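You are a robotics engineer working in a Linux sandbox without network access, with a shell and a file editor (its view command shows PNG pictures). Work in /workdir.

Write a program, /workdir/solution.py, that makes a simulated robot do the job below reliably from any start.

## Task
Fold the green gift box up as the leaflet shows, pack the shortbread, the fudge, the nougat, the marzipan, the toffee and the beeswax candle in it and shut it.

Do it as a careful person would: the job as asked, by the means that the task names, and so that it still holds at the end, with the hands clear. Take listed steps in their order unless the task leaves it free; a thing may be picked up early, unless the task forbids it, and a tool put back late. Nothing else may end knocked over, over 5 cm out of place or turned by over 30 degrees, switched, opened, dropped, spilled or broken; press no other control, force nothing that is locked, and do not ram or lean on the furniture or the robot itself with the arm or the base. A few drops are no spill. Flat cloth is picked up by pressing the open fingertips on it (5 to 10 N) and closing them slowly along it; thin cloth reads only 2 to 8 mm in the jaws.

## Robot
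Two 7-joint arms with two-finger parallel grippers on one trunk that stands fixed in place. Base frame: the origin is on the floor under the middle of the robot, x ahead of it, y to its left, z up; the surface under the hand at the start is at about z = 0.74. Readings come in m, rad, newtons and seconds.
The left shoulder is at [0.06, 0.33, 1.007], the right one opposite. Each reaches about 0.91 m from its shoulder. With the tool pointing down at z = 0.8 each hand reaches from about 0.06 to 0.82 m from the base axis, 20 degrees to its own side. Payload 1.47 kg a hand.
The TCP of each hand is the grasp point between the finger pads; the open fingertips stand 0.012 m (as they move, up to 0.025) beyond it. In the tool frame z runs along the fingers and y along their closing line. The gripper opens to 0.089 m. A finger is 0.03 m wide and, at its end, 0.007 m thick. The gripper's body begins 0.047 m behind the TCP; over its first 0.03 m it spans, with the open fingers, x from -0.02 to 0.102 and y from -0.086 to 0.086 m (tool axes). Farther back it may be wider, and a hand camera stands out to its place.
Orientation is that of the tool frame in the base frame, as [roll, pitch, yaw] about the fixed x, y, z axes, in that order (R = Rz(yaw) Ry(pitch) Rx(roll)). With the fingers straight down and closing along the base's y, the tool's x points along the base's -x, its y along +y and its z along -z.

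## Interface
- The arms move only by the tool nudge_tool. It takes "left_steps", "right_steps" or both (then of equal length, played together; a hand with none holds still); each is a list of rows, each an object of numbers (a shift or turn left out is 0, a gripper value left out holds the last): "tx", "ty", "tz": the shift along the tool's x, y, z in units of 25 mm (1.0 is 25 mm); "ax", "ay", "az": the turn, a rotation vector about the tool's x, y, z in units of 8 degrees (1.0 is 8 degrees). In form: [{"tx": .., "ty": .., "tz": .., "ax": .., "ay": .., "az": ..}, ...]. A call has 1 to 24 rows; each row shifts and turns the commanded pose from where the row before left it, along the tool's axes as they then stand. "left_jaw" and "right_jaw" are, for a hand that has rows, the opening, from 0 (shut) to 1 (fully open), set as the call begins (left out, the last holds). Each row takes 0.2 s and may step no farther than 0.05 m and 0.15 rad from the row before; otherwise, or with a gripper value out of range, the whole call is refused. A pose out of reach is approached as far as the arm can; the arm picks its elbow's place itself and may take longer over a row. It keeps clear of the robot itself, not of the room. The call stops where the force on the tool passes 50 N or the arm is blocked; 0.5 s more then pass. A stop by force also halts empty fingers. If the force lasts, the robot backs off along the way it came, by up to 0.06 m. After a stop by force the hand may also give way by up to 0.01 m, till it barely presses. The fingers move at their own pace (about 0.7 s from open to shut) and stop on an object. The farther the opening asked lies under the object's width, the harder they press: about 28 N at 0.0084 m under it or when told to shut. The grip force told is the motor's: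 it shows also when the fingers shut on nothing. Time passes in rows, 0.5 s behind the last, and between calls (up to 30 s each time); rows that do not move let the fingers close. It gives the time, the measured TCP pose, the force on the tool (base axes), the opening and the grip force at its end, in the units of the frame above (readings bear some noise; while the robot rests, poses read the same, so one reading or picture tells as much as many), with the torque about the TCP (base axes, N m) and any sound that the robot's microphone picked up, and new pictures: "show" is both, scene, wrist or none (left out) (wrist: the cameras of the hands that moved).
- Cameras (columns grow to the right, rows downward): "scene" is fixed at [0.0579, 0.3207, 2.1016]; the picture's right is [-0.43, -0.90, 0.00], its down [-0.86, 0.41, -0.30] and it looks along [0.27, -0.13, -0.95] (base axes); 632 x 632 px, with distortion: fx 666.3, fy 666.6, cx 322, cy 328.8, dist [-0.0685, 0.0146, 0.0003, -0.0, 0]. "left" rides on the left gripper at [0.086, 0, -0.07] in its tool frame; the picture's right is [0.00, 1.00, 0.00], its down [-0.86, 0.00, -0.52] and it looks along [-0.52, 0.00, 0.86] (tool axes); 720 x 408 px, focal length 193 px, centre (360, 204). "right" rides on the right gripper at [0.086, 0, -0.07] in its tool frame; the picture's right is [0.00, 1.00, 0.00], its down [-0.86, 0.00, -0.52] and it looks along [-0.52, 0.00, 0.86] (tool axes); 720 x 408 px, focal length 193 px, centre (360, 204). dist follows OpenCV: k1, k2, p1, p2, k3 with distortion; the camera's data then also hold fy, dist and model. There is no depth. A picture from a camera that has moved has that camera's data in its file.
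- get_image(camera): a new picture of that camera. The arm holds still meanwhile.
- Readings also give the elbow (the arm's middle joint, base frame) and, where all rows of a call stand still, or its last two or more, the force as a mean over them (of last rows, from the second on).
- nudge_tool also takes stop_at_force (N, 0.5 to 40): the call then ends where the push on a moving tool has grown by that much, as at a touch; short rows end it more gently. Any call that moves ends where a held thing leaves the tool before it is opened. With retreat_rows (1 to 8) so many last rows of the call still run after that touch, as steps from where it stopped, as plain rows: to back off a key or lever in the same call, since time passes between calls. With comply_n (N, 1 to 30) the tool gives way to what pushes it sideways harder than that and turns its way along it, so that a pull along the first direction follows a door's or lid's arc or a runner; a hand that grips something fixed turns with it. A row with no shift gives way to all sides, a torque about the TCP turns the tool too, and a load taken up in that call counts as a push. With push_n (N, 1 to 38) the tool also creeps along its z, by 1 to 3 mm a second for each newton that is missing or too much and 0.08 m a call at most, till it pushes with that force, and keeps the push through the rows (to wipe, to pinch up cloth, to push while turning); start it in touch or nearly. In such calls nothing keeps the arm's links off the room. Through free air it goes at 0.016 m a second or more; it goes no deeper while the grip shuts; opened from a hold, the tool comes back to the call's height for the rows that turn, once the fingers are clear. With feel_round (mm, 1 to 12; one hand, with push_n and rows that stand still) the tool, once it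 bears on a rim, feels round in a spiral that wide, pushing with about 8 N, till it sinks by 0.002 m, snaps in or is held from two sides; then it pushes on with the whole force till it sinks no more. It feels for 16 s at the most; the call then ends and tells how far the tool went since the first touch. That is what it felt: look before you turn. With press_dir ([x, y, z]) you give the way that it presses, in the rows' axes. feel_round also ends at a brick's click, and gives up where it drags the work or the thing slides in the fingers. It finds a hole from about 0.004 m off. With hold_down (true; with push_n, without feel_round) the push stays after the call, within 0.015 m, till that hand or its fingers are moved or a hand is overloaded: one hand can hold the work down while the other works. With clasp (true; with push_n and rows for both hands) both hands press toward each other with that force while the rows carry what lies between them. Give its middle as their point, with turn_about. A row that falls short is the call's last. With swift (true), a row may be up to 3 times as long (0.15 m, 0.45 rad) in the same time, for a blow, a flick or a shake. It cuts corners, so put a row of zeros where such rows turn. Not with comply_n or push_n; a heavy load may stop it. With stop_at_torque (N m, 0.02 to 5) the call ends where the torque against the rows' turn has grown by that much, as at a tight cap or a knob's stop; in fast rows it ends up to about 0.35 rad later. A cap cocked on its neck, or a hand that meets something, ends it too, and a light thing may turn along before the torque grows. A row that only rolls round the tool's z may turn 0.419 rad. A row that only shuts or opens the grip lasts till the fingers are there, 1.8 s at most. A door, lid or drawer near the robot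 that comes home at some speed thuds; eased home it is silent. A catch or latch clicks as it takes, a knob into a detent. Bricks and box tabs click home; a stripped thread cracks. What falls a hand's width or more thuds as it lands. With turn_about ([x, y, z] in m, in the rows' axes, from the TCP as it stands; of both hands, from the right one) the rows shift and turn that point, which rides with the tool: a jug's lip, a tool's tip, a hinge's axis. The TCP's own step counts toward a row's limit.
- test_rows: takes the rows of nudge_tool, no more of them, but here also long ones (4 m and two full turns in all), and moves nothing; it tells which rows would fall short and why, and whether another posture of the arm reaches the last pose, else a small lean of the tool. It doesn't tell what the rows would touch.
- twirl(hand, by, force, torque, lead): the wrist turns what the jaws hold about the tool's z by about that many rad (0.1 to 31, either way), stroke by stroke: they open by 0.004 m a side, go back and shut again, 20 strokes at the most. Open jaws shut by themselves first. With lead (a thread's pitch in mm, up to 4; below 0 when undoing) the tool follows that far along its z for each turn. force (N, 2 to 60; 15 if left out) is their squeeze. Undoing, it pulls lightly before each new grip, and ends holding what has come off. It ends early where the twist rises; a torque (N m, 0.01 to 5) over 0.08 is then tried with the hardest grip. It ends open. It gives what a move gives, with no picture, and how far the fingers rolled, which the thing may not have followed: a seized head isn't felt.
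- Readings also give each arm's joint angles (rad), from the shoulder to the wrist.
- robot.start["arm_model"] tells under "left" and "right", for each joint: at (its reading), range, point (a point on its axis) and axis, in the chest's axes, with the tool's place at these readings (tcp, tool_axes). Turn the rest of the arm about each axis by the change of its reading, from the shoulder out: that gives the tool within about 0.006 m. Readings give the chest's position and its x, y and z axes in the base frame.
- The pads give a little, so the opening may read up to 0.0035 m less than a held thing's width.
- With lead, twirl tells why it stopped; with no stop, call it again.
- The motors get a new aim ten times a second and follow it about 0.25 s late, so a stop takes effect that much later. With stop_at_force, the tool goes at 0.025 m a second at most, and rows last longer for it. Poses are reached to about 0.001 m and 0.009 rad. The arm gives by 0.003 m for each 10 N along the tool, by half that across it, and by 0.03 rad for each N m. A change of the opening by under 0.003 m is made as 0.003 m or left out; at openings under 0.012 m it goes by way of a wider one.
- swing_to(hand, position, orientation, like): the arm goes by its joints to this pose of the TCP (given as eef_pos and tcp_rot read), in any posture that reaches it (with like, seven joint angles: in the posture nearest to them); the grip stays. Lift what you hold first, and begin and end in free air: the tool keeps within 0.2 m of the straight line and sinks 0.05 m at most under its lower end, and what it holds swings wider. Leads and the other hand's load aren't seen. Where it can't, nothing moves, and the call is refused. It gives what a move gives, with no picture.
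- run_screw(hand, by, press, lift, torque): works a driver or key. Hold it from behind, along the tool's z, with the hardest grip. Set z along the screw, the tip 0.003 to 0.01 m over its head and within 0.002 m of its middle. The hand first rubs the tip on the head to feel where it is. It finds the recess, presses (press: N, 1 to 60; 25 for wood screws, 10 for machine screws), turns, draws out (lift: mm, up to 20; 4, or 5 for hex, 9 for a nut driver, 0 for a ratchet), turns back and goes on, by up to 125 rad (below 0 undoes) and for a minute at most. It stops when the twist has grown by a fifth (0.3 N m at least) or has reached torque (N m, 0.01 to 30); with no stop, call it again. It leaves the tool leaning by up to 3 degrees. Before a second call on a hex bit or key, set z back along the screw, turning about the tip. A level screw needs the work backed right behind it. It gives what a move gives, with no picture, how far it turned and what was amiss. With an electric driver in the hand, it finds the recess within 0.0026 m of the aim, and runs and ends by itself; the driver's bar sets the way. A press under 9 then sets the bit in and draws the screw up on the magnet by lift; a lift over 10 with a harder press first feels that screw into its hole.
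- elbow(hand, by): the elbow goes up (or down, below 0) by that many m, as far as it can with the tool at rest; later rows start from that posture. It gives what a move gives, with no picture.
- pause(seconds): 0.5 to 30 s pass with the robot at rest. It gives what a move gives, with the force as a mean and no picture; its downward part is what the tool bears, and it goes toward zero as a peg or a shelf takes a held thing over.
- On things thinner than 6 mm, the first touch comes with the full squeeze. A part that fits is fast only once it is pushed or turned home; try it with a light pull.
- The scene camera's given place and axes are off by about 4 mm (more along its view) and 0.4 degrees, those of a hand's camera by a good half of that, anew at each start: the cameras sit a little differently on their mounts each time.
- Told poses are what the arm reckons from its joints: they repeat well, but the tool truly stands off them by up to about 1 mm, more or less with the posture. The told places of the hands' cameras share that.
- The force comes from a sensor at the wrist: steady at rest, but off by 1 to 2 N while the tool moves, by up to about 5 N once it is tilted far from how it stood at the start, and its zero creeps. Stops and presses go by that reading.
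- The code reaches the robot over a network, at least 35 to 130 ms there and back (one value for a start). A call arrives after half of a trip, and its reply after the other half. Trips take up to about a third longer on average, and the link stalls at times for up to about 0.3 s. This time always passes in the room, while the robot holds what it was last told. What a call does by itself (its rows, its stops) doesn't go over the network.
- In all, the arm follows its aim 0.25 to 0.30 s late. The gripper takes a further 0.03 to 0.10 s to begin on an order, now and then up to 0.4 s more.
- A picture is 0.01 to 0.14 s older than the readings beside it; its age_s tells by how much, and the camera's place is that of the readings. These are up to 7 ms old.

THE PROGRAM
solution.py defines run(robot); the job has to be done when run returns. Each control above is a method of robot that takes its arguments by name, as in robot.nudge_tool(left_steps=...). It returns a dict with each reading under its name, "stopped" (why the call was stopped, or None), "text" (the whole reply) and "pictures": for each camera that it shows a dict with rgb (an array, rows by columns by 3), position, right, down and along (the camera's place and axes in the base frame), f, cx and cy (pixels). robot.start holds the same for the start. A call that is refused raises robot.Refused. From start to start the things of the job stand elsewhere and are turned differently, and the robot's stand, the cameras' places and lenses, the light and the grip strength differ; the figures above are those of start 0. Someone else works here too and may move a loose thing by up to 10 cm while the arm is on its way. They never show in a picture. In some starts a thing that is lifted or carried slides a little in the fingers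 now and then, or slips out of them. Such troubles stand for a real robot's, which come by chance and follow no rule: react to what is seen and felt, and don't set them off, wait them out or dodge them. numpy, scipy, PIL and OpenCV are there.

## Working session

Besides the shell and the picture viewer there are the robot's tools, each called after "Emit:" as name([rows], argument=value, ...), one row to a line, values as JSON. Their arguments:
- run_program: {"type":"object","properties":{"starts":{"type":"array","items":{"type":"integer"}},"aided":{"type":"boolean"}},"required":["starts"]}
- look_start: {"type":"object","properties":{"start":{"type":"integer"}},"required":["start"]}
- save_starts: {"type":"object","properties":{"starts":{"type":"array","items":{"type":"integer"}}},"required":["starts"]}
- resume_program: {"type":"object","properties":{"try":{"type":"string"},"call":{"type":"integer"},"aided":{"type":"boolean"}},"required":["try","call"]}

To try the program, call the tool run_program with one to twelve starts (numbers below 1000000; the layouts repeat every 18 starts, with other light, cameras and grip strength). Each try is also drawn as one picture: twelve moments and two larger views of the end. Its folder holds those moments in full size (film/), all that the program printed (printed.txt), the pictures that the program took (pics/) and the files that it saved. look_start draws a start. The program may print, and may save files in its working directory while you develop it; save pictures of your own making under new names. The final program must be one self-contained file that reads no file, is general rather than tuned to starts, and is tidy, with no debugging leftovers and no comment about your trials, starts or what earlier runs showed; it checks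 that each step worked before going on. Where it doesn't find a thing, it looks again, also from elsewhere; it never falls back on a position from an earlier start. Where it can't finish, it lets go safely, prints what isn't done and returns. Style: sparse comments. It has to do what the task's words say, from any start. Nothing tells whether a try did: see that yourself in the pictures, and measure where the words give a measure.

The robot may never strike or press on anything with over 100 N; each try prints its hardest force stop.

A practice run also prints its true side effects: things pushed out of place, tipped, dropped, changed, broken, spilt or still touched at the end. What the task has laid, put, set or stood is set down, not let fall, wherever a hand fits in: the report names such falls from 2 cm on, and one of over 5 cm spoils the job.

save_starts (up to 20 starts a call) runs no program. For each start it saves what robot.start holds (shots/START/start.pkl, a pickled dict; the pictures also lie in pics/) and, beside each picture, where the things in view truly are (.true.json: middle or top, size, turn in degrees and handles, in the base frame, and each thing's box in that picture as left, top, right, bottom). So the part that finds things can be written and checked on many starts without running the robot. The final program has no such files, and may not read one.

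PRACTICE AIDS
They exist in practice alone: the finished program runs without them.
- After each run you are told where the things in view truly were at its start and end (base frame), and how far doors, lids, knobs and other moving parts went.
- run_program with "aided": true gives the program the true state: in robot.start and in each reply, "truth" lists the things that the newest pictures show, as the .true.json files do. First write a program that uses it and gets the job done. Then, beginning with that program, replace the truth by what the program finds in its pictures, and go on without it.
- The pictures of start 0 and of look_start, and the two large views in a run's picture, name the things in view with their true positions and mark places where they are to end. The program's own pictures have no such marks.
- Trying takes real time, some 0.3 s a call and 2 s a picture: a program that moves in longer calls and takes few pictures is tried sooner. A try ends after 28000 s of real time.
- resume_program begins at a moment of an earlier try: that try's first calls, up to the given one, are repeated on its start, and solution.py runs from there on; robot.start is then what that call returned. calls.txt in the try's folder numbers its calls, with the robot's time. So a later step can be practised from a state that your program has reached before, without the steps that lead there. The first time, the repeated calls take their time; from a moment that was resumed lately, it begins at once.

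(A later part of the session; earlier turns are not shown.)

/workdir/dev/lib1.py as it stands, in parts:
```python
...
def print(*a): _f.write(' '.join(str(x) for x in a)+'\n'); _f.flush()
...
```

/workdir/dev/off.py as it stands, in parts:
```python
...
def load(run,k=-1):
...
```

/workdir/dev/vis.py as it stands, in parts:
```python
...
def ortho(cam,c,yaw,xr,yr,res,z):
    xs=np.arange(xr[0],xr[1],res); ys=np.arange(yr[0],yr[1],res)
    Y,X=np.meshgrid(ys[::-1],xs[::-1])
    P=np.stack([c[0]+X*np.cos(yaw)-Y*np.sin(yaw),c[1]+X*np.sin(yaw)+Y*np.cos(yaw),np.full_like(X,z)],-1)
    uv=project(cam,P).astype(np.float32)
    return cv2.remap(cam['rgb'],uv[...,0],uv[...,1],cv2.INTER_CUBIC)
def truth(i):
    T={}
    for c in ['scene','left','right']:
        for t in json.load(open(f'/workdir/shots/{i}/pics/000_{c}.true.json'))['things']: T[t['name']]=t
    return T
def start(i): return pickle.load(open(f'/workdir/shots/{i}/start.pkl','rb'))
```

```bash
cd /workdir && for f in e15 e17 e19 e20 e24 fake off vis mont ov; do echo "=== $f"; cat dev/$f.py; done
```

```text
=== e15


def roll(j):
    g = j.g; w = 0.04
    M = j.front_turn(0); s = np.sign(M[1, 1]); mid = V(0, s * (w / 2 + 0.0035), tip_ext(w))
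    def C(phi, wt, beta, r=0.037):
        th = phi + beta
        p = V(0, -HALF_V, 0.0015) + 0.0479 * radial(270, phi) + 0.0069 * radial(270, phi + wt) + r * radial(270, th)
        return j.P(p + (0.0015 + 0.003 * abs(np.sin(D(th)))) * radial(270, th - 90), M, mid)
    g.move({R: [j.P(V(0, -0.15, 0.115), M, mid), j.P(V(0, -0.145, 0.076), M, mid)]}, jaw={R: w}, show='wrist'); j.rep(R, 'behind', mid)
    for A in ([(46, 4, 35), (64, 5, 45)], [(77, 6, 62)], [(82, 7, 80), (84, 9, 98)], [(85, 12, 118)], [(85, 20, 138)]):
        g.move({R: [C(*a) for a in A]}, step=0.008, show='wrist'); j.rep(R, f'roll {A[-1]}', mid)
    for w, outer, z in ((0.03, -0.084, 0.026), (0.021, -0.081, 0.022), (0.013, -0.079, 0.02), (0, -0.0734, 0.02)):
        g.move({R: [j.P(V(0, outer + w / 2, z), M, V(0, 0, tip_ext(w)))] * 3}, jaw={R: w}, show='wrist'); j.rep(R, f"w {w} {g.width(R)} {g.last['right_finger_force']}")
    g.grip(R, 0.04); j.rep(R, 'open')
    g.move({R: [g.shifted(R, 0.08 * UP)]}, show='both'); j.rep(R, 'up'); j.true()


def run(robot):
    if robot.start['clock'] > 1:
        j = resumed(robot, (L, (0.0, 0.05)))
    else:
        j = Job(robot); g = j.g; j.true(); j.fence_off()
        g.swing(L, (j.centre + V(0, 0.1, 0.22), ori(90))); g.swing(R, (V(0.48, -0.12, 0.92), ori(300)))
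        h, cam = j.side(-1); j.true()
        j.drag(R, V(-HALF_U, 0, 0.028), ori(cam, 0, 180), V(-0.035, 0, 0)); j.true()
        j.side(1); j.true()
        for su, sv in ((1, 1), (-1, 1), (-1, -1), (1, -1)):
            j.ear(su, sv); j.true()
    j.front(); j.true()
    roll(j)
    j.let_go()
=== e17


def run(robot):
    j = resumed(robot, (L, (0.0, 0.05))); g = j.g
    j.fence_off()
    M = j.axes.T @ g.cmd[R][1]; M = ori(np.round(split(M)[1] / 180) * 180); note(split(M))
    g.jaw[R] = 0
    def at(u, v, z, w, tag, rows=3):
        g.move({R: [j.P(V(u, v, z), M, V(0, 0, tip_ext(w)))] * rows}, jaw={R: w}, show='wrist', step=0.01); j.rep(R, f"{tag} w {w} {g.width(R)} {g.last['right_finger_force']}")
    at(0, -0.069, 0.022, 0.02, 'loosen')
    M = rot(V(0, -1, 0), 12) @ M
    at(-0.05, -0.069, 0.011, 0.02, 'low')
    at(-0.05, -0.0725, 0.011, 0, 'pinch')
    at(-0.05, -0.0725, 0.011, 0.0125, 'pinch')
    s = 1
    j.let_go()
    best = 0, None
    for to in (10, 30, 55):
        for lean in (25, 33):
            for cam in (0, 60, -60, 90, -90):
                N = ori(to + cam, lean, to)
                pose = j.P(V(0.08 * s, -0.0715, 0.05), N, lowest(N))
                sc, moves, state = g.plan([(L, raised(pose, 0.03), 0)], 0.075)
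                if sc > 0 and len(moves) == 1:
                    sc = min(sc, g.rate(L, [raised(pose, 0.03), pose], 0, state)[0])
                    if sc > best[0]: best = sc, moves, N, pose, (to, lean, cam)
                if best[0] > 0.7: break
            if best[0] > 0.7: break
        if best[0] > 0.7: break
    sc, moves, N, pose, how = best; note('press', sc, how)
    g.travel(moves); g.move({L: [raised(pose, 0.012)]}); g.tare(L)
    for dz, dv in ((0.004, 0), (-0.003, 0.001), (-0.008, 0.003), (-0.012, 0.005), (-0.015, 0.006), (-0.017, 0.007)):
        g.move({L: [(pose[0] + dz * UP + dv * j.axes[:, 1], pose[1])]}, step=0.003, show='wrist'); j.rep(L, f'press {dz} {g.width(R)}', lowest(N))
        if g.wrench(L)[2] > 37: break
    for k in range(3):
        at(-0.05, -0.0715, 0.011, 0.016, 'loosen')
        j.rep(L, 'L', lowest(N))
        at(-0.05, -0.073, 0.011, 0, 'pinch')
        j.rep(L, 'L', lowest(N))
    g.move({L: [raised(pose, 0.04)]}, show='wrist'); j.rep(L, 'L up')
    g.move({R: [g.cmd[R]] * 3}, jaw={R: 0.03}, show='both'); j.rep(R, 'open')
=== e19


def tip_tray(j):
    g = j.g
    best = None
    N = ori(90, 33, 90); spot = (0.0, 0.112)
    g.reach(L, j.stance(spot, N)[0], 0)
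    j.hold(L, spot, N)
    M = ori(270, 20, 270)
    pt = V(-0.015, 0, TIP[2])
    hinge = V(0, HALF_V, 0.0015)
    def W(a, gap=0): return j.P(hinge + (0.1551 + gap) * radial(270, a) + 0.033 * radial(270, a + 90), M, pt)
    g.reach(R, raised(W(0, 0.008), 0.05), 0)
    g.move({R: [W(0, 0.008), W(0, 0.002)]}, step=0.02); g.tare(R)
    g.move({R: [W(0, -0.003)]}, step=0.003, show='wrist'); j.rep(R, 'touch', pt)
    for a0, a1 in ((0, 15), (15, 40), (40, 65), (65, 93)):
        base = W(a0)[0]
        g.move({R: [g.shifted(R, W(a)[0] - base) for a in np.linspace(a0, a1, 6)[1:]]}, push_n=8, press_dir=(M.T @ -radial(270, (a0 + a1) / 2)).tolist(), show='wrist')
        j.rep(R, f'tip {a1}', pt)
    g.wait(2)
    g.move({R: [W(a, -0.001) for a in (80, 65, 50)] + [W(45, 0.02), raised(W(45, 0.02), 0.05)]}, step=0.02, show='both'); j.rep(R, 'rel', pt)


def run(robot):
    j = resumed(robot); g = j.g
    j.fence_off()
    g.move({R: [g.cmd[R]] * 2 + [g.shifted(R, 0.09 * UP)]}, jaw={R: 0.04}); j.rep(R, 'up')
    g.jaw[L] = 0
    j.true()
    tip_tray(j)
=== e20


def run(robot):
    j = resumed(robot, (L, (0.0, 0.112))); g = j.g
    c = j.centre; j.centre = V(.421, .12, TABLE); j.fence_off(); j.centre = c; g.jaw[R] = 0
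    note(j.centre)
    spots = {R: [(0.0, 0.17), (-0.03, 0.16), (0.0, 0.15)], L: [(0.0, 0.2), (0.03, 0.2)]}
    j.flap([L], V(0.0925, 0.2, 0), 0, 0.04, spots, MOST, 2, 0.027, 0.17); j.true()
    j.flap([L, R], V(-0.0925, 0.2, 0), 180, 0.04, spots, MOST, 2, 0.027, 0.17); j.true()
    j.flap([L], V(0, 0.269, 0), 90, 0.041, spots, MOST, 2, 0.028, 0.17); j.true()
=== e24


def tray_down(j):
    g = j.g
    j.let_go()
    g.reach(L, g.park(L), 0, 0.12)
    M = ori(270, 5, 270); pt = TIP
    hinge = V(0, HALF_V, 0.0015)
    W = lambda a, gap=0: j.P(hinge + 0.1503 * radial(270, a) + (0.0494 + gap) * radial(270, a + 90), M, pt)
    g.move({R: [raised(g.cmd[R], 0.1)]})
    g.reach(R, W(38, 0.03), 0, 0.17)
    g.move({R: [W(a) for a in (38, 30, 20, 10)]}, step=0.012, show='wrist'); j.rep(R, 'down', pt)
    g.move({R: [W(0), W(0, 0.02)]}, step=0.006, show='both'); j.rep(R, 'up', pt); j.true()


def shut(j):
    g = j.g
    M = ori(270, 30, 270); pt = V(-0.009, 0, TIP[2])
    pose = j.P(V(0.0, -0.0783, 0.051), M, pt)
    g.move({R: [raised(pose, 0.02), raised(pose, 0.004)]}); g.tare(R)
    g.move({R: [pose, g.loaded(R, pose, 12 * UP, pt)]}, step=0.004, show='wrist'); j.rep(R, 'hold', pt); j.true()
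    w = 0.085
    N = ori(0, 30, 90); sg = np.sign(N[1, 1])
    front, rear = V(0, -sg * (w / 2 + 0.005), tip_ext(w)), V(0, sg * w / 2, tip_ext(w))
    hinge = V(0, HALF_V, 0.0015)
    def C(bw, lid, s, gap=0):
        return j.P(hinge + 0.0483 * radial(90, bw) + s * radial(90, bw + lid) + (0.0015 + gap) * radial(90, bw + lid - 90), N, front)
    g.reach(L, raised(C(38, 0, 0.19, 0.05), 0.05), w, 0.17)
    g.move({L: [C(38, 0, 0.19, 0.05), C(38, 0, 0.13, 0.03)]}, step=0.02, show='wrist'); j.rep(L, 'behind', front)
    for A in ([(45, 1, 0.13, 0.012), (60, 4, 0.125, 0.004), (75, 8, 0.12)], [(90, 12, 0.11), (90, 25, 0.1), (90, 42, 0.09), (90, 55, 0.085)]):
        g.move({L: [C(*a) for a in A], R: [g.cmd[R]]}, step=0.012, show='wrist'); j.rep(L, f'push {A[-1]}', front); j.rep(R, '')
    cradle = lambda z: j.P(V(0, 0.079, z), N, rear)
    g.move({L: [j.P(V(0, 0.083, 0.052), N, rear), cradle(0.041)], R: [g.cmd[R]]}, step=0.005, show='wrist'); j.rep(L, 'cradle', rear); j.true()
    p = g.pose(R)
    M = ori(270, 8, 270); corner = V(-0.015, 0, TIP[2])
    K = lambda v, z: j.P(V(0, v, z), M, corner)
    g.move({R: [p, (p[0] + j.axes @ V(0, -0.004, 0.002), p[1]), (p[0] + j.axes @ V(0, -0.025, 0.005), p[1]), K(-0.105, 0.085)], L: [g.cmd[L]]}, step=0.008, show='wrist'); j.rep(R, 'outside', corner); j.true()
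    for v, z in ((-0.092, 0.083), (-0.083, 0.068), (-0.075, 0.06), (-0.065, 0.056)):
        g.move({R: [K(v, z)], L: [g.cmd[L]]}, step=0.005, show='wrist'); j.rep(R, 'fold', corner); j.true()
    for z in (0.033, 0.024):
        g.move({L: [cradle(z)], R: [g.cmd[R]]}, step=0.005, show='wrist'); j.rep(L, 'down', rear); j.true()
    g.move({R: [K(-0.085, 0.056)], L: [g.cmd[L]]}, step=0.008, show='wrist'); j.rep(R, 'away', corner); j.true()
    g.move({R: [K(-0.085, 0.095), K(-0.045, 0.095), K(-0.045, 0.05)], L: [g.cmd[L]]}, step=0.01, show='wrist'); j.rep(R, 'home', corner); j.true()
    g.move({R: [K(-0.045, 0.048)], L: [g.cmd[L]]}, step=0.01, show='wrist'); j.rep(R, 'home', corner); j.true()
    g.move({L: [g.shifted(L, j.axes @ V(0, 0.02, 0.07))], R: [g.cmd[R]]}, step=0.01, show='wrist'); j.rep(L, 'off', rear)
    g.move({R: [g.shifted(R, j.axes @ V(0, -0.02, 0.07))], L: [g.cmd[L]]}, step=0.01, show='wrist'); j.rep(R, 'off', corner)
    g.wait(5); g.move({R: [g.cmd[R]], L: [g.cmd[L]]}, show='both'); j.rep(L, '', pt)


def run(robot):
    j = resumed(robot, (L, (0.03, 0.2))); g = j.g
    c = j.centre; j.centre = V(.421, .12, TABLE); j.fence_off(); j.centre = c; g.jaw[R] = 0
    spots = {R: [(0.0, 0.17), (-0.03, 0.16), (0.0, 0.15)], L: [(0.0, 0.2), (0.03, 0.2)]}
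    j.flap([L], V(0, 0.269, 0), 90, 0.041, spots, 100, 0.5, 0.028, 0.17); j.true()
    tray_down(j)
    shut(j)
=== fake
import sys,os,re; sys.path.insert(0,'/workdir/dev')
import numpy as np, kin3 as K, vis
from scipy.spatial.transform import Rotation as Rot
class Fake:
    dry=True
    class Refused(Exception): pass
    def __init__(s,i,box=None):
        st=vis.start(i); s.arm={h:K.Arm(st,h) for h in('left','right')}
        s.q={h:np.array(st[h+'_joint angles']) for h in s.arm}; s.w={h:0.0888 for h in s.arm}
        s.cmd={h:(np.array(st[h+'_eef_pos']),Rot.from_euler('xyz',st[h+'_tcp_rot']).as_matrix()) for h in s.arm}
        T=vis.truth(i)
        if box is not None: T['green gift box'].update(centre=[box[0],box[1],0.741],yaw=box[2])
        s.start=dict(st,truth=list(T.values())); s.t=0; s.push={}; s.gap=1; s.bad=[]; s.n=0
    def reply(s):
        o=dict(clock=round(s.t,1),stopped=None,text='',pictures={}); s.n+=1
        for h in s.arm:
            p,M=s.cmd[h]; w=s.w[h]
            low=min((p+M@K.V(x,y,K.tip_ext(w)))[2] for x in(-.015,.015) for y in(-w/2-.007,w/2+.007))
            F=np.zeros(3);T=np.zeros(3)
            if low<0.743 and w<0.001:
                c=s.arm[h].give(s.q[h],K.UP,np.zeros(3))[0][2]; F[2]=(0.743-low)/c; p=p+K.UP*(0.743-low)
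            F=F+s.push.get(h,0)
            o.update({h+'_eef_pos':p,h+'_tcp_rot':Rot.from_matrix(M).as_euler('xyz'),h+'_joint angles':s.q[h],h+'_gripper_width':w,h+'_ft_force':F,h+'_torque':T,h+'_finger_force':0})
        return o
    def nudge_tool(s,**a):
        H=[h for h in s.arm if h+'_steps' in a]; n=len(a[H[0]+'_steps']); assert 1<=n<=24
        for h in H:
            if h+'_jaw' in a: s.w[h]=a[h+'_jaw']*0.0888
        s.push={H[0]:-s.cmd[H[0]][1]@np.array(a['press_dir'])*a['push_n']} if 'press_dir' in a else {}
        for k in range(n):
            for h in H:
                r=a[h+'_steps'][k]; p,M=s.cmd[h]; t=np.array([r[x] for x in('tx','ty','tz')])*0.025; v=np.radians([8*r[x] for x in('ax','ay','az')])
                assert np.linalg.norm(t)<=0.0501 and (np.linalg.norm(v)<=0.1501 or np.linalg.norm(v[:2])<1e-6 and abs(v[2])<0.419)
                s.cmd[h]=(p+M@t,M@K.rotvec(v)); q=s.arm[h].ik(s.cmd[h],s.q[h])
                if q is None or s.arm[h].slack(q)<0: s.bad.append((s.n,h,'reach'))
                if q is not None: s.q[h]=q
            g=K.segment_gaps(*[s.arm[h].capsules(s.q[h],s.w[h]) for h in s.arm]).min(); s.gap=min(s.gap,g)
            if g<0.005: s.bad.append((s.n,'gap',round(g,3)))
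        s.t+=0.2*n+0.7; return s.reply()
    def swing_to(s,hand,position,orientation,like):
        s.cmd[hand]=(np.array(position),Rot.from_euler('xyz',orientation).as_matrix()); s.q[hand]=np.array(like); s.t+=5; return s.reply()
    def pause(s,seconds): s.t+=seconds; return s.reply()
def one(a):
    i,box=a
    d=f'/tmp/dry/{i}' if box is None else '/tmp/dry/r%.3f'%box[0]; os.makedirs(d,exist_ok=True); os.chdir(d)
    G={}; exec(compile(open('/workdir/solution.py').read(),'solution.py','exec'),G); f=Fake(i,box); import time; t=time.process_time()
    try: G['run'](f); res='ok'
    except G['Failed'] as e: res='FAILED '+str(e)
    log=open('log.txt').read()
    sc=' '.join(m[0][0].upper()+m[1][:3]+'/'+m[2][2:]+'*'*(int(m[3])-1) for m in re.findall(r'arrange (\w+) score (\S+) cost (\S+) \S+ moves (\d)',log))
    tr=[float(x) for x in re.findall(r'travel \w+ score (\S+)',log)]
    return f"{i if box is None else np.round(box,3)} {res} t={f.t:.0f} cpu={time.process_time()-t:.0f} gap={f.gap:.3f} {sc} {f.bad[:2]}"
if __name__=='__main__':
    from multiprocessing import Pool
    A=[(int(x),None) for x in sys.argv[1:]] or [(i,None) for i in range(18)]
    with Pool(2) as p:
        for r in p.imap(one,A): print(r,flush=True)
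=== off
import sys,os,pickle; sys.path.insert(0,'/workdir/dev')
import numpy as np, fake
from scipy.spatial.transform import Rotation as Rot
def load(run,k=-1):
    H=pickle.load(open(f'/workdir/runs/{run}/hist.pkl','rb')); o=H[k][3]
    os.makedirs('/tmp/off',exist_ok=True); os.chdir('/tmp/off')
    G={}; exec(compile(open('/workdir/solution.py').read(),'solution.py','exec'),G)
    f=fake.Fake(int(run.split('start')[1])%18)
    for h in f.arm:
        f.q[h]=np.array(o[h+'_joint angles']); f.w[h]=o[h+'_gripper_width']
        f.cmd[h]=(np.array(o[h+'_eef_pos']),Rot.from_euler('xyz',o[h+'_tcp_rot']).as_matrix())
    f.start=dict(f.start,**o)
    return G,f,H
=== vis
import numpy as np, cv2, pickle, json
def project(cam,P):
    d=np.asarray(P,float)-np.asarray(cam['position'])
    x=d@np.asarray(cam['right']); y=d@np.asarray(cam['down']); z=d@np.asarray(cam['along'])
    x=x/z;y=y/z
    if cam.get('dist') is not None:
        k1,k2,p1,p2,k3=cam['dist']; r2=x*x+y*y; s=1+k1*r2+k2*r2**2+k3*r2**3
        x,y=x*s+2*p1*x*y+p2*(r2+2*x*x), y*s+p1*(r2+2*y*y)+2*p2*x*y
    return np.stack([cam['cx']+cam['f']*x,cam['cy']+cam.get('fy',cam['f'])*y],-1)
def ortho(cam,c,yaw,xr,yr,res,z):
    xs=np.arange(xr[0],xr[1],res); ys=np.arange(yr[0],yr[1],res)
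    Y,X=np.meshgrid(ys[::-1],xs[::-1])
    P=np.stack([c[0]+X*np.cos(yaw)-Y*np.sin(yaw),c[1]+X*np.sin(yaw)+Y*np.cos(yaw),np.full_like(X,z)],-1)
    uv=project(cam,P).astype(np.float32)
    return cv2.remap(cam['rgb'],uv[...,0],uv[...,1],cv2.INTER_CUBIC)
def truth(i):
    T={}
    for c in ['scene','left','right']:
        for t in json.load(open(f'/workdir/shots/{i}/pics/000_{c}.true.json'))['things']: T[t['name']]=t
    return T
def start(i): return pickle.load(open(f'/workdir/shots/{i}/start.pkl','rb'))
=== mont
import sys,glob
from PIL import Image, ImageDraw
def mont(files,out,cols=2,scale=1.0,crop=None):
    ims=[Image.open(f).convert('RGB') for f in files]
    if crop: ims=[i.crop(crop) for i in ims]
    ims=[i.resize((int(i.width*scale),int(i.height*scale)),Image.LANCZOS) for i in ims]
    w=max(i.width for i in ims); h=max(i.height for i in ims)
    W=Image.new('RGB',(w*cols,h*((len(ims)+cols-1)//cols)))
    for k,(i,f) in enumerate(zip(ims,files)):
        ImageDraw.Draw(i).text((3,3),f.split('/')[-1],fill=(255,255,0)); W.paste(i,((k%cols)*w,(k//cols)*h))
    W.save(out)
if __name__=='__main__':
    import argparse; a=argparse.ArgumentParser(); a.add_argument('f',nargs='+'); a.add_argument('-c',type=int,default=2); a.add_argument('-s',type=float,default=1); a.add_argument('-k',default=None); a.add_argument('-o',default='/workdir/pics/m.png'); a=a.parse_args()
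    mont(a.f,a.o,a.c,a.s,tuple(map(int,a.k.split(','))) if a.k else None)
=== ov
import sys; sys.path.insert(0,'dev')
import os; os.chdir('/workdir')
import numpy as np, cv2, pickle
from vis import *
src=open('dev/lib2.py').read().replace("_f=open('log.txt','w')","").replace("def print(*a): _f.write(' '.join(str(x) for x in a)+'\\n'); _f.flush()","")
exec(src)
def caps(A,q,w):
    p,R,P,X=A.fk(np.array(q))
    n=lambda v:v/np.linalg.norm(v)
    sh,el,wr,fl=P[1],P[3],P[5],P[6]
    up=n(P[2]-sh); s=np.sign(X[2]@up); fa=X[4]*s; z=R[:,2]
    C=[(sh-V(0,0,0.267),sh,0.058),(sh-0.01*X[1],sh+0.075*X[1],0.055),(sh+0.07*X[1],sh+0.07*X[1]+0.13*up,0.05),(sh+0.07*X[1]+0.13*up,sh+0.16*up,0.05),(sh+0.16*up,el,0.055),
       (el-0.075*X[3],el+0.01*X[3],0.05),(el-0.07*X[3],wr-0.23*fa-0.05*X[3],0.048),(wr-0.23*fa,wr-0.11*fa,0.047),
       (wr-0.11*fa,wr-0.07*fa+0.05*X[5],0.04),(wr-0.07*fa+0.05*X[5],wr+0.055*X[5],0.035),(wr+0.055*X[5],wr,0.043),(wr,fl-0.097*z,0.045),(fl-0.115*z,fl-0.02*z,0.042)]
    T=lambda x,y,zz:p+R@V(x,y,zz)
    e=tip_ext(w)
    for sg in(-1,1):
        C+=[(T(0,sg*0.018,-0.125),T(0,sg*0.028,-0.075),0.034),(T(0,sg*0.035,-0.075),T(0,sg*(w/2+0.032),e-0.075),0.012),(T(0,sg*(w/2+0.032),e-0.075),T(0,sg*(w/2+0.01),e-0.04),0.012)]
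        for sx in (-1,1): C+=[(T(sx*0.009,sg*(w/2+0.006),e-0.04),T(sx*0.009,sg*(w/2+0.006),e-0.006),0.006)]
    C+=[(T(0.03,0,-0.115),T(0.09,0,-0.075),0.01),(T(0.09,0,-0.075),T(0.09,0,-0.075),0.02),(T(-0.035,0,-0.10),T(-0.035,0,-0.075),0.02)]
    return C
def draw(cam,C,S=2,img=None):
    img=cv2.resize(cam['rgb'],None,fx=S,fy=S,interpolation=cv2.INTER_CUBIC) if img is None else img
    u=np.random.RandomState(0).randn(600,3); u/=np.linalg.norm(u,axis=1)[:,None]
    for k,(a,b,r) in enumerate(C):
        pts=np.r_[a+r*u,b+r*u]
        if ((pts-cam['position'])@np.array(cam['along'])).min()<0.06: continue
        uv=(project(cam,pts)+0.5)*S-0.5
        if np.abs(uv).max()>3000: continue
        cv2.polylines(img,[cv2.convexHull(uv.astype(np.int32))],True,[(255,0,0),(0,0,255),(255,0,255)][k%3],1)
    return img
if __name__=='__main__':
    s=start(16); A={h:Arm(s,h) for h in('left','right')}
    W=pickle.load(open('runs/017_start16/views.pkl','rb')); ims=[];sc=[]
    for cam,o,c in W:
        C=caps(A['right'],o['right_joint angles'],o['right_gripper_width'])
        if c=='scene': sc.append(draw(cam,C+caps(A['left'],o['left_joint angles'],o['left_gripper_width']),1.5))
        else: ims.append(draw(cam,C,3)[360:1100,500:1400])
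    cv2.imwrite('pics/m.png',np.vstack([np.hstack([ims[0],ims[2]]),np.hstack([ims[6],ims[8]])])[...,::-1])
    for i in (0,3,7,11):
        s=start(i); sc.append(draw(s['pictures']['scene'],sum([caps(Arm(s,h),s[h+'_joint angles'],0.088) for h in('left','right')],[]),1.5))
    sc=[cv2.resize(x,(900,900)) for x in sc]
    cv2.imwrite('pics/m2.png',np.vstack([np.hstack([sc[0],sc[2]]),np.hstack([sc[3],sc[4]])])[...,::-1])
```

```bash
cd /workdir && ls shots/3 shots/3/pics runs/037_start3 && cat shots/3/pics/*right.true.json | python -c "
import json,sys
for t in json.load(sys.stdin): print(t)" | cut -c1-420; cat runs/037_start3/log.txt | cut -c1-200 | tail -40
```

```text
runs/037_start3:
calls.txt
film.png
hist.pkl
log.txt
printed.txt
solution.py

shots/3:
pics
start.pkl

shots/3/pics:
000_left.json
000_left.png
000_left.true.json
000_right.json
000_right.png
000_right.true.json
000_scene.json
000_scene.png
000_scene.true.json
time_s
things
#14 over t=356.3 l p=[  1.6 270.1  30.8] F=[-2.2  3.2  6.7]  lf=94 bw=38 lbe=84 rbe=85 llw=95 rlw=94 ls=89 rs=89 wt=78
#16 rel t=360.4 l p=[  0.7 285.8  70.1] F=[-0.1  0.   0.1]  bw=38 lbe=84 lf=48 rbe=85 llw=95 rlw=94 ls=89 rs=89 iw=101
box moved [-0.1 -1.   0. ] 7.0 38 [0.387, 0.131, 0.789]
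resync [0.  1.  1.9] [-0.    -0.002 -0.002]
#23 down t=379.0 r p=[  0.1 -63.1  75.5] F=[-0.  -0.1  0.4]  wt=78 iw=101 fw=90 ls=89 rs=89 lbe=84 rbe=85 bw=39 lf=48
#24 up t=381.5 r p=[ -0.  -74.1  71.1] F=[0.2 0.1 0.2]  wt=78 iw=101 fw=90 ls=89 rs=89 lbe=84 rbe=85 bw=39
box moved [0.8 1.1 0. ] 7.0 0 [0.389, 0.116, 0.742]
#26 hold t=384.3 r p=[ -0.4 -80.1  48.7] F=[ 0.6 -0.8  8.4]  wt=78 fw=90 iw=101 rs=89 ls=89 rbe=85 lbe=84 lf=48
box moved [0. 0. 0.] 7.0 0 [0.389, 0.116, 0.741]
#28 behind t=389.6 l p=[  0.9 235.6  86.4] F=[-0.1  0.1 -0.2]  wt=78 fw=90 iw=101 lf=48 rs=89 ls=89 rlw=94
#29 push (75, 8, 0.12) t=393.2 l p=[  0.5 104.8 166.9] F=[ 0.5  0.3 -0.3]  wt=78 fw=90 iw=101 lid=5 lf=48 rlw=94 llw=95 rs=89
#29  t=393.2 r p=[ -0.5 -88.   44.1] F=[ 0.8 -1.7  8. ]  wt=78 fw=90 iw=101 lid=5 lf=48 rlw=94 llw=95 rs=89
#30 push (90, 55, 0.085) t=396.5 l p=[  1.4   7.5 100.6] F=[0.8 0.2 1.7]  wt=78 lid=53 fw=90 iw=101 bw=90 lf=48 rbe=90 lbe=90
#30  t=396.5 r p=[ -0.5 -88.   44.1] F=[ 0.7 -1.6  8.1]  wt=78 lid=53 fw=90 iw=101 bw=90 lf=48 rbe=90 lbe=90
#31 cradle t=397.9 l p=[ 1.4 78.6 42.3] F=[ 0.4 -0.   2. ]  wt=78 lid=64 fw=90 iw=101 lf=48 bw=90 rbe=90 lbe=90
box moved [0. 0. 0.] 7.0 0 [0.389, 0.116, 0.741]
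#32 outside t=401.4 r p=[  -0.7 -105.2   83.3] F=[ 0.2 -0.7  0.2]  lid=64 lf=48 bw=90 wt=78 rbe=90 lbe=90 fw=90 iw=101
box moved [-0.1 -1.   0. ] 7.0 0 [0.389, 0.115, 0.741]
#33 fold t=402.6 r p=[ -0.4 -92.   82. ] F=[ 0.2 -0.9  0.1]  lid=64 lf=48 bw=90 wt=78 fw=90 rbe=90 iw=101 lbe=90
box moved [0. 0. 0.] 7.0 0 [0.389, 0.115, 0.741]
#34 fold t=404.1 r p=[  0.1 -83.4  66.7] F=[-0.  -2.5  0.3]  lf=55 lid=64 wt=78 bw=90 fw=90 iw=101 rbe=90 lbe=90
box moved [0. 0. 0.] 7.0 0 [0.389, 0.115, 0.741]
#35 fold t=405.4 r p=[ -0.1 -75.7  59. ] F=[ 1.  -3.3  0.3]  lf=68 lid=66 wt=78 bw=88 fw=90 iw=101 rbe=89 lbe=89
box moved [0.1 1.  0. ] 7.0 0 [0.389, 0.116, 0.741]
#36 fold t=406.6 r p=[ -0.2 -66.8  54. ] F=[ 0.4 -4.4  0.1]  wt=78 lf=84 lid=67 fw=90 iw=101 bw=87 rbe=89 lbe=89
box moved [0. 0. 0.] 7.0 0 [0.389, 0.116, 0.741]
#37 down t=407.9 l p=[ 2.  79.6 37.3] F=[-2.7  5.  10.9]  wt=78 lf=84 lid=72 fw=90 iw=101 bw=85 rbe=89 lbe=89
box moved [0. 0. 0.] 7.0 0 [0.389, 0.116, 0.741]
#38 down t=409.0 l p=[ 2.2 79.4 25.8] F=[0.6 3.4 3.9]  lf=92 wt=78 lid=80 bw=86 iw=101 fw=90 rbe=89 lbe=89
box moved [0.1 1.  0. ] 7.0 0 [0.389, 0.117, 0.741]
   stopped: stopped in row 3 (left hand): the held thing left the tool; the commanded pose is now the measured one
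#39 away t=410.5 r p=[ -0.7 -82.4  55.4] F=[ 0.1 -0.5 -0.1]  wt=78 lf=92 lid=80 bw=86 fw=90 iw=101 rbe=89 lbe=89
box moved [-0.5 -4.   0. ] 7.0 0 [0.389, 0.113, 0.741]
#40 home t=414.0 r p=[  0.4 -45.   54.6] F=[-2.7 -2.7 10. ]  wt=79 lid=92 bw=87 lf=86 iw=101 fw=90 rbe=89 lbe=90
box moved [0.4 3.  0. ] 7.0 0 [0.389, 0.116, 0.741]
#41 home t=414.9 r p=[  0.8 -46.8  54.6] F=[-4.1 -6.4 15.1]  wt=80 lid=92 bw=87 lf=86 iw=101 fw=90 rbe=89 lbe=90
box moved [0.1 1.  0. ] 7.0 0 [0.389, 0.117, 0.741]
#42 off t=417.1 l p=[ 0.8 97.1 95.2] F=[ 0.2 -0.2 -0.2]  wt=80 lf=86 iw=100 fw=90 lid=92 rfe=90 bw=87 rlw=93
#43 off t=419.5 r p=[ -0.2 -67.  117.4] F=[ 0.1 -0.8  0.3]  wt=80 lid=92 bw=87 lf=86 iw=100 fw=90 rbe=89 lbe=90
#45  t=426.0 l p=[ -8.1  55.  107. ] F=[ 0.2 -0.1 -0.2]  wt=80 lid=92 bw=87 lf=86 iw=100 fw=90 rbe=89 rfe=90
```

```bash
cd /workdir && python -c "
import json,sys
sys.path.insert(0,'dev')
import vis
for t in vis.truth(3).values(): print(t)" | cut -c1-420; cat runs/037_start3/printed.txt | tail; python - <<'E'
import pickle
H=pickle.load(open('/workdir/runs/037_start3/hist.pkl','rb'))
for t in H[-1][3]['truth']: print(t)
E
```

```text
{'name': 'green gift box', 'centre': [0.421, 0.12, 0.741], 'size': [0.193, 0.153, 0.003], 'yaw': 6.0, 'tilt': 0, 'foot_top_z': [0.74, 0.743], 'box': [506, 63, 657, 193]}
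{'name': 'shortbread', 'centre': [0.309, -0.157, 0.75], 'size': [0.058, 0.036, 0.02], 'yaw': 174.0, 'tilt': 0, 'foot_top_z': [0.74, 0.76], 'box': [400, 25, 439, 83]}
{'name': 'green gift box inside', 'top': [0.421, 0.122, 0.743], 'size': [0.166, 0.116], 'yaw': 6.0}
{'name': 'fudge', 'centre': [0.313, -0.075, 0.75], 'size': [0.056, 0.03, 0.02], 'yaw': -84.0, 'tilt': 0, 'foot_top_z': [0.74, 0.76], 'box': [452, 42, 504, 75]}
{'name': 'nougat', 'centre': [0.259, -0.07, 0.75], 'size': [0.058, 0.026, 0.02], 'yaw': -96.0, 'tilt': 0, 'foot_top_z': [0.74, 0.76], 'box': [465, 0, 524, 24]}
{'name': 'marzipan', 'centre': [0.376, -0.163, 0.749], 'size': [0.052, 0.028, 0.019], 'yaw': 100.0, 'tilt': 0, 'foot_top_z': [0.74, 0.759], 'box': [389, 97, 425, 123]}
{'name': 'toffee', 'centre': [0.414, -0.238, 0.749], 'size': [0.043, 0.043, 0.019], 'yaw': -97.0, 'tilt': 0, 'foot_top_z': [0.74, 0.759], 'box': [346, 121, 372, 150]}
{'name': 'beeswax candle', 'centre': [0.287, -0.229, 0.75], 'size': [0.038, 0.038, 0.021], 'yaw': 101.0, 'tilt': 0, 'foot_top_z': [0.74, 0.761], 'box': [351, 13, 380, 53]}
{'name': 'orange flat plug', 'centre': [0.403, -0.343, 0.745], 'size': [0.017, 0.011, 0.048], 'yaw': -95.0, 'tilt': 90, 'foot_top_z': [0.74, 0.751], 'box': [288, 112, 301, 143]}
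{'name': 'brushroll leaflet', 'centre': [0.652, -0.2, 0.873], 'size': [0.42, 0.193, 0.265], 'yaw': 85.0, 'tilt': 0, 'foot_top_z': [0.74, 1.005], 'box': [247, 201, 480, 363]}
{'name': 'orange round plug', 'centre': [0.4, -0.389, 0.746], 'size': [0.013, 0.012, 0.048], 'yaw': -95.0, 'tilt': 90, 'foot_top_z': [0.74, 0.752], 'box': [260, 109, 273, 141]}
{'name': 'orange charging lead', 'centre': [0.303, -0.358, 0.742], 'corners': [[0.243, -0.334, 0.742], [0.244, -0.369, 0.742], [0.378, -0.387, 0.746], [0.381, -0.341, 0.745]], 'top_z': 0.746, 'box': [247, 0, 295, 112]}
{'name': 'green gift box left side', 'centre': [0.301, 0.108, 0.741], 'moves': 'turns', 'axis': [-0.1, 0.99, 0.0], 'pivot': [0.325, 0.11, 0.741], 'now': -0.0, 'shut_open': [90.0, 0.0], 'box': [546, 19, 680, 77]}
{'name': 'green gift box front wall', 'centre': [0.431, 0.02, 0.741], 'moves': 'turns', 'axis': [-0.99, -0.1, 0.0], 'pivot': [0.429, 0.044, 0.741], 'now': -0.0, 'shut_open': [90.0, 0.0], 'box': [480, 76, 544, 196]}
{'name': 'green gift box left front ear', 'centre': [0.311, 0.006, 0.741], 'handles': [[0.323, -0.016, 0.741]], 'moves': 'turns', 'axis': [-0.99, -0.1, 0.0], 'pivot': [0.308, 0.035, 0.741], 'now': -0.0, 'shut_open': [90.0, 0.0], 'box': [504, 36, 560, 79]}
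{'name': 'green gift box inner wall', 'centre': [0.437, -0.034, 0.741], 'handles': [[0.438, -0.05, 0.741]], 'moves': 'turns', 'axis': [-0.99, -0.1, 0.0], 'pivot': [0.434, -0.01, 0.741], 'now': -0.0, 'shut_open': [90.0, 0.0], 'box': [454, 84, 505, 195]}
{'name': 'green gift box', 'centre': [0.39, 0.118, 0.741], 'size': [0.193, 0.153, 0.003], 'yaw': 7.0, 'tilt': 0, 'foot_top_z': [0.74, 0.743]}
{'name': 'shortbread', 'centre': [0.309, -0.157, 0.75], 'size': [0.058, 0.036, 0.02], 'yaw': 174.0, 'tilt': 0, 'foot_top_z': [0.74, 0.76]}
{'name': 'green gift box inside', 'top': [0.389, 0.119, 0.743], 'size': [0.166, 0.116], 'yaw': 7.0}
{'name': 'fudge', 'centre': [0.306, -0.078, 0.75], 'size': [0.056, 0.03, 0.02], 'yaw': -76.0, 'tilt': 0, 'foot_top_z': [0.74, 0.76]}
{'name': 'nougat', 'centre': [0.259, -0.07, 0.75], 'size': [0.058, 0.026, 0.02], 'yaw': -96.0, 'tilt': 0, 'foot_top_z': [0.74, 0.76]}
{'name': 'marzipan', 'centre': [0.376, -0.163, 0.749], 'size': [0.052, 0.028, 0.019], 'yaw': 100.0, 'tilt': 0, 'foot_top_z': [0.74, 0.759]}
{'name': 'toffee', 'centre': [0.414, -0.238, 0.749], 'size': [0.043, 0.043, 0.019], 'yaw': -97.0, 'tilt': 0, 'foot_top_z': [0.74, 0.759]}
{'name': 'beeswax candle', 'centre': [0.287, -0.229, 0.75], 'size': [0.038, 0.038, 0.021], 'yaw': 101.0, 'tilt': 0, 'foot_top_z': [0.74, 0.761]}
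{'name': 'green gift box wall top', 'centre': [0.399, 0.045, 0.79], 'moves': 'turns', 'axis': [-0.99, -0.13, 0.0], 'pivot': [0.399, 0.041, 0.79], 'now': 80.3, 'shut_open': [90.0, 0.0]}
{'name': 'green gift box lid', 'centre': [0.389, 0.125, 0.79], 'moves': 'turns', 'axis': [0.99, 0.13, 0.0], 'pivot': [0.379, 0.196, 0.789], 'now': 92.0, 'shut_open': [90.0, 0.0]}
{'name': 'green gift box back wall', 'centre': [0.38, 0.195, 0.766], 'moves': 'turns', 'axis': [0.99, 0.13, 0.0], 'pivot': [0.38, 0.194, 0.741], 'now': 87.3, 'shut_open': [90.0, 0.0]}
{'name': 'green gift box lid flap', 'centre': [0.398, 0.052, 0.771], 'handles': [[0.398, 0.052, 0.759]], 'moves': 'turns', 'axis': [0.99, 0.13, 0.0], 'pivot': [0.398, 0.054, 0.791], 'now': 86.1, 'shut_open': [90.0, 0.0]}
{'name': 'green gift box inner wall', 'centre': [0.399, 0.048, 0.767], 'handles': [[0.399, 0.048, 0.751]], 'moves': 'turns', 'axis': [-0.99, -0.13, 0.0], 'pivot': [0.399, 0.048, 0.791], 'now': 100.1, 'shut_open': [90.0, 0.0]}
{'name': 'green gift box front wall', 'centre': [0.399, 0.041, 0.766], 'moves': 'turns', 'axis': [-0.99, -0.13, 0.0], 'pivot': [0.399, 0.042, 0.741], 'now': 89.6, 'shut_open': [90.0, 0.0]}
{'name': 'green gift box right back ear', 'centre': [0.449, 0.199, 0.766], 'handles': [[0.429, 0.197, 0.762]], 'moves': 'turns', 'axis': [0.01, 0.0, 1.0], 'pivot': [0.476, 0.203, 0.766], 'now': 89.4, 'shut_open': [90.0, 0.0]}
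{'name': 'green gift box right front ear', 'centre': [0.466, 0.053, 0.766], 'handles': [[0.443, 0.05, 0.762]], 'moves': 'turns', 'axis': [-0.01, 0.0, -1.0], 'pivot': [0.495, 0.057, 0.766], 'now': 89.6, 'shut_open': [90.0, 0.0]}
```

View /workdir/runs/037_start3/film.png

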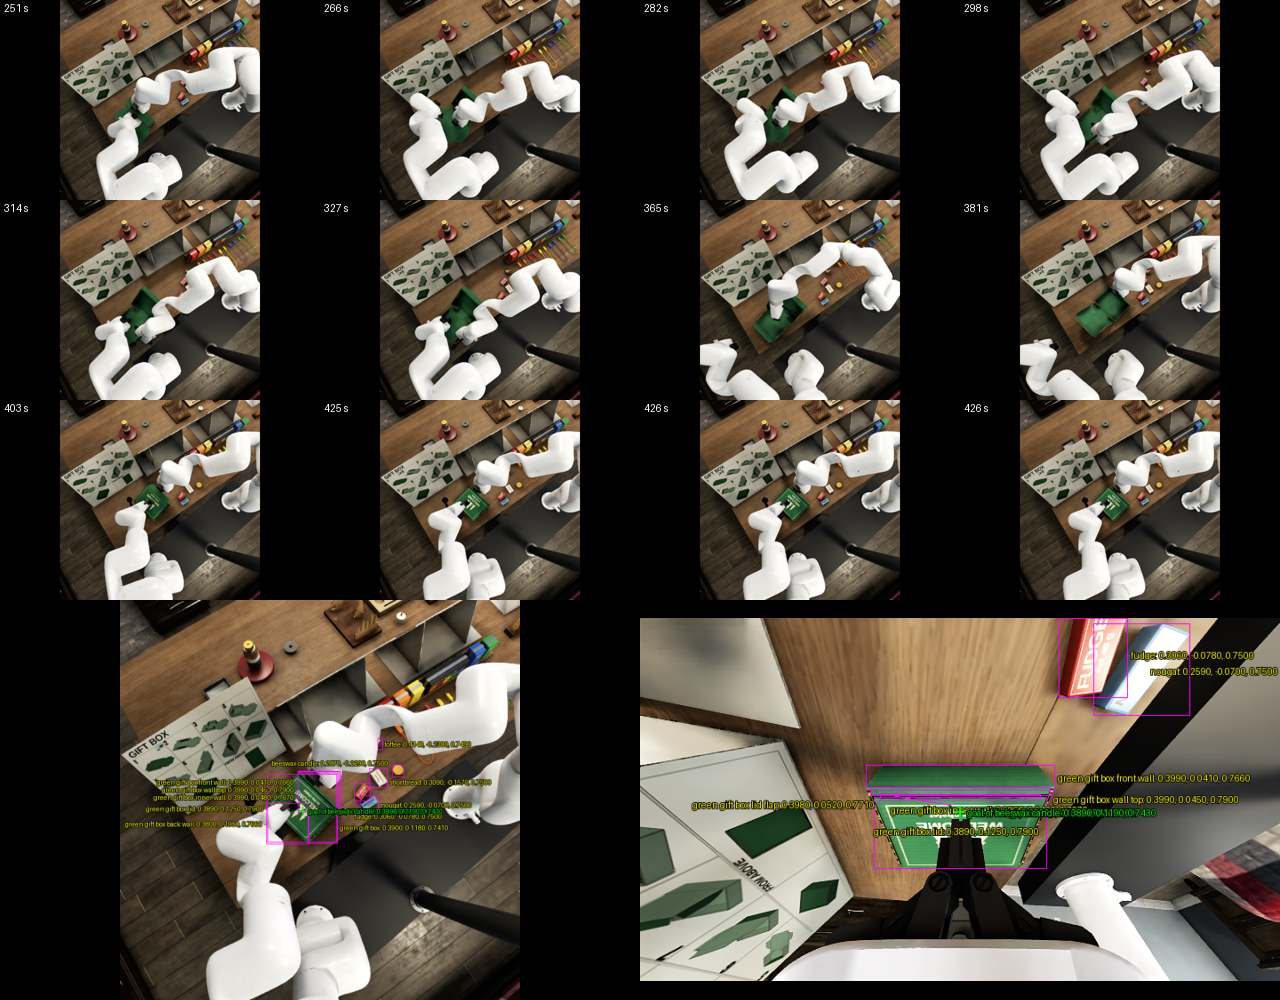

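```bash
cd /workdir && cat > /tmp/a.py <<'E'
import sys; sys.path.insert(0,'dev')
from vis import *
ims=[]
for i in range(18):
    s=start(i); T=truth(i)
    o=[ortho(s['pictures'][c],(0,0),0,(0.05,0.85),(-0.5,0.65),0.003,0.74) for c in('scene','left','right')]
    im=o[0].copy()
    # fill white-robot pixels from wrist cams
    hsv=cv2.cvtColor(im,cv2.COLOR_RGB2HSV)
    for k in (1,2):
        h2=cv2.cvtColor(o[k],cv2.COLOR_RGB2HSV)
        m=(hsv[...,1]<40)&(h2[...,1]>60)&(h2[...,2]>50)
        im[m]=o[k][m]
    for n,t in T.items():
        if n in('shortbread','fudge','nougat','marzipan','toffee','beeswax candle'):
            x,y=t['centre'][:2]; cv2.circle(im,(int((0.65-y)/0.003),int((0.85-x)/0.003)),9,(0,255,255),1)
    cv2.putText(im,str(i),(4,18),0,0.6,(255,255,0),2)
    ims.append(im)
cv2.imwrite('pics/m.png',np.vstack([np.hstack(ims[k:k+4]+[ims[0]*0]*(4-len(ims[k:k+4]))) for k in range(0,18,4)])[...,::-1])
E
python /tmp/a.py
```

```text
(no output)
```

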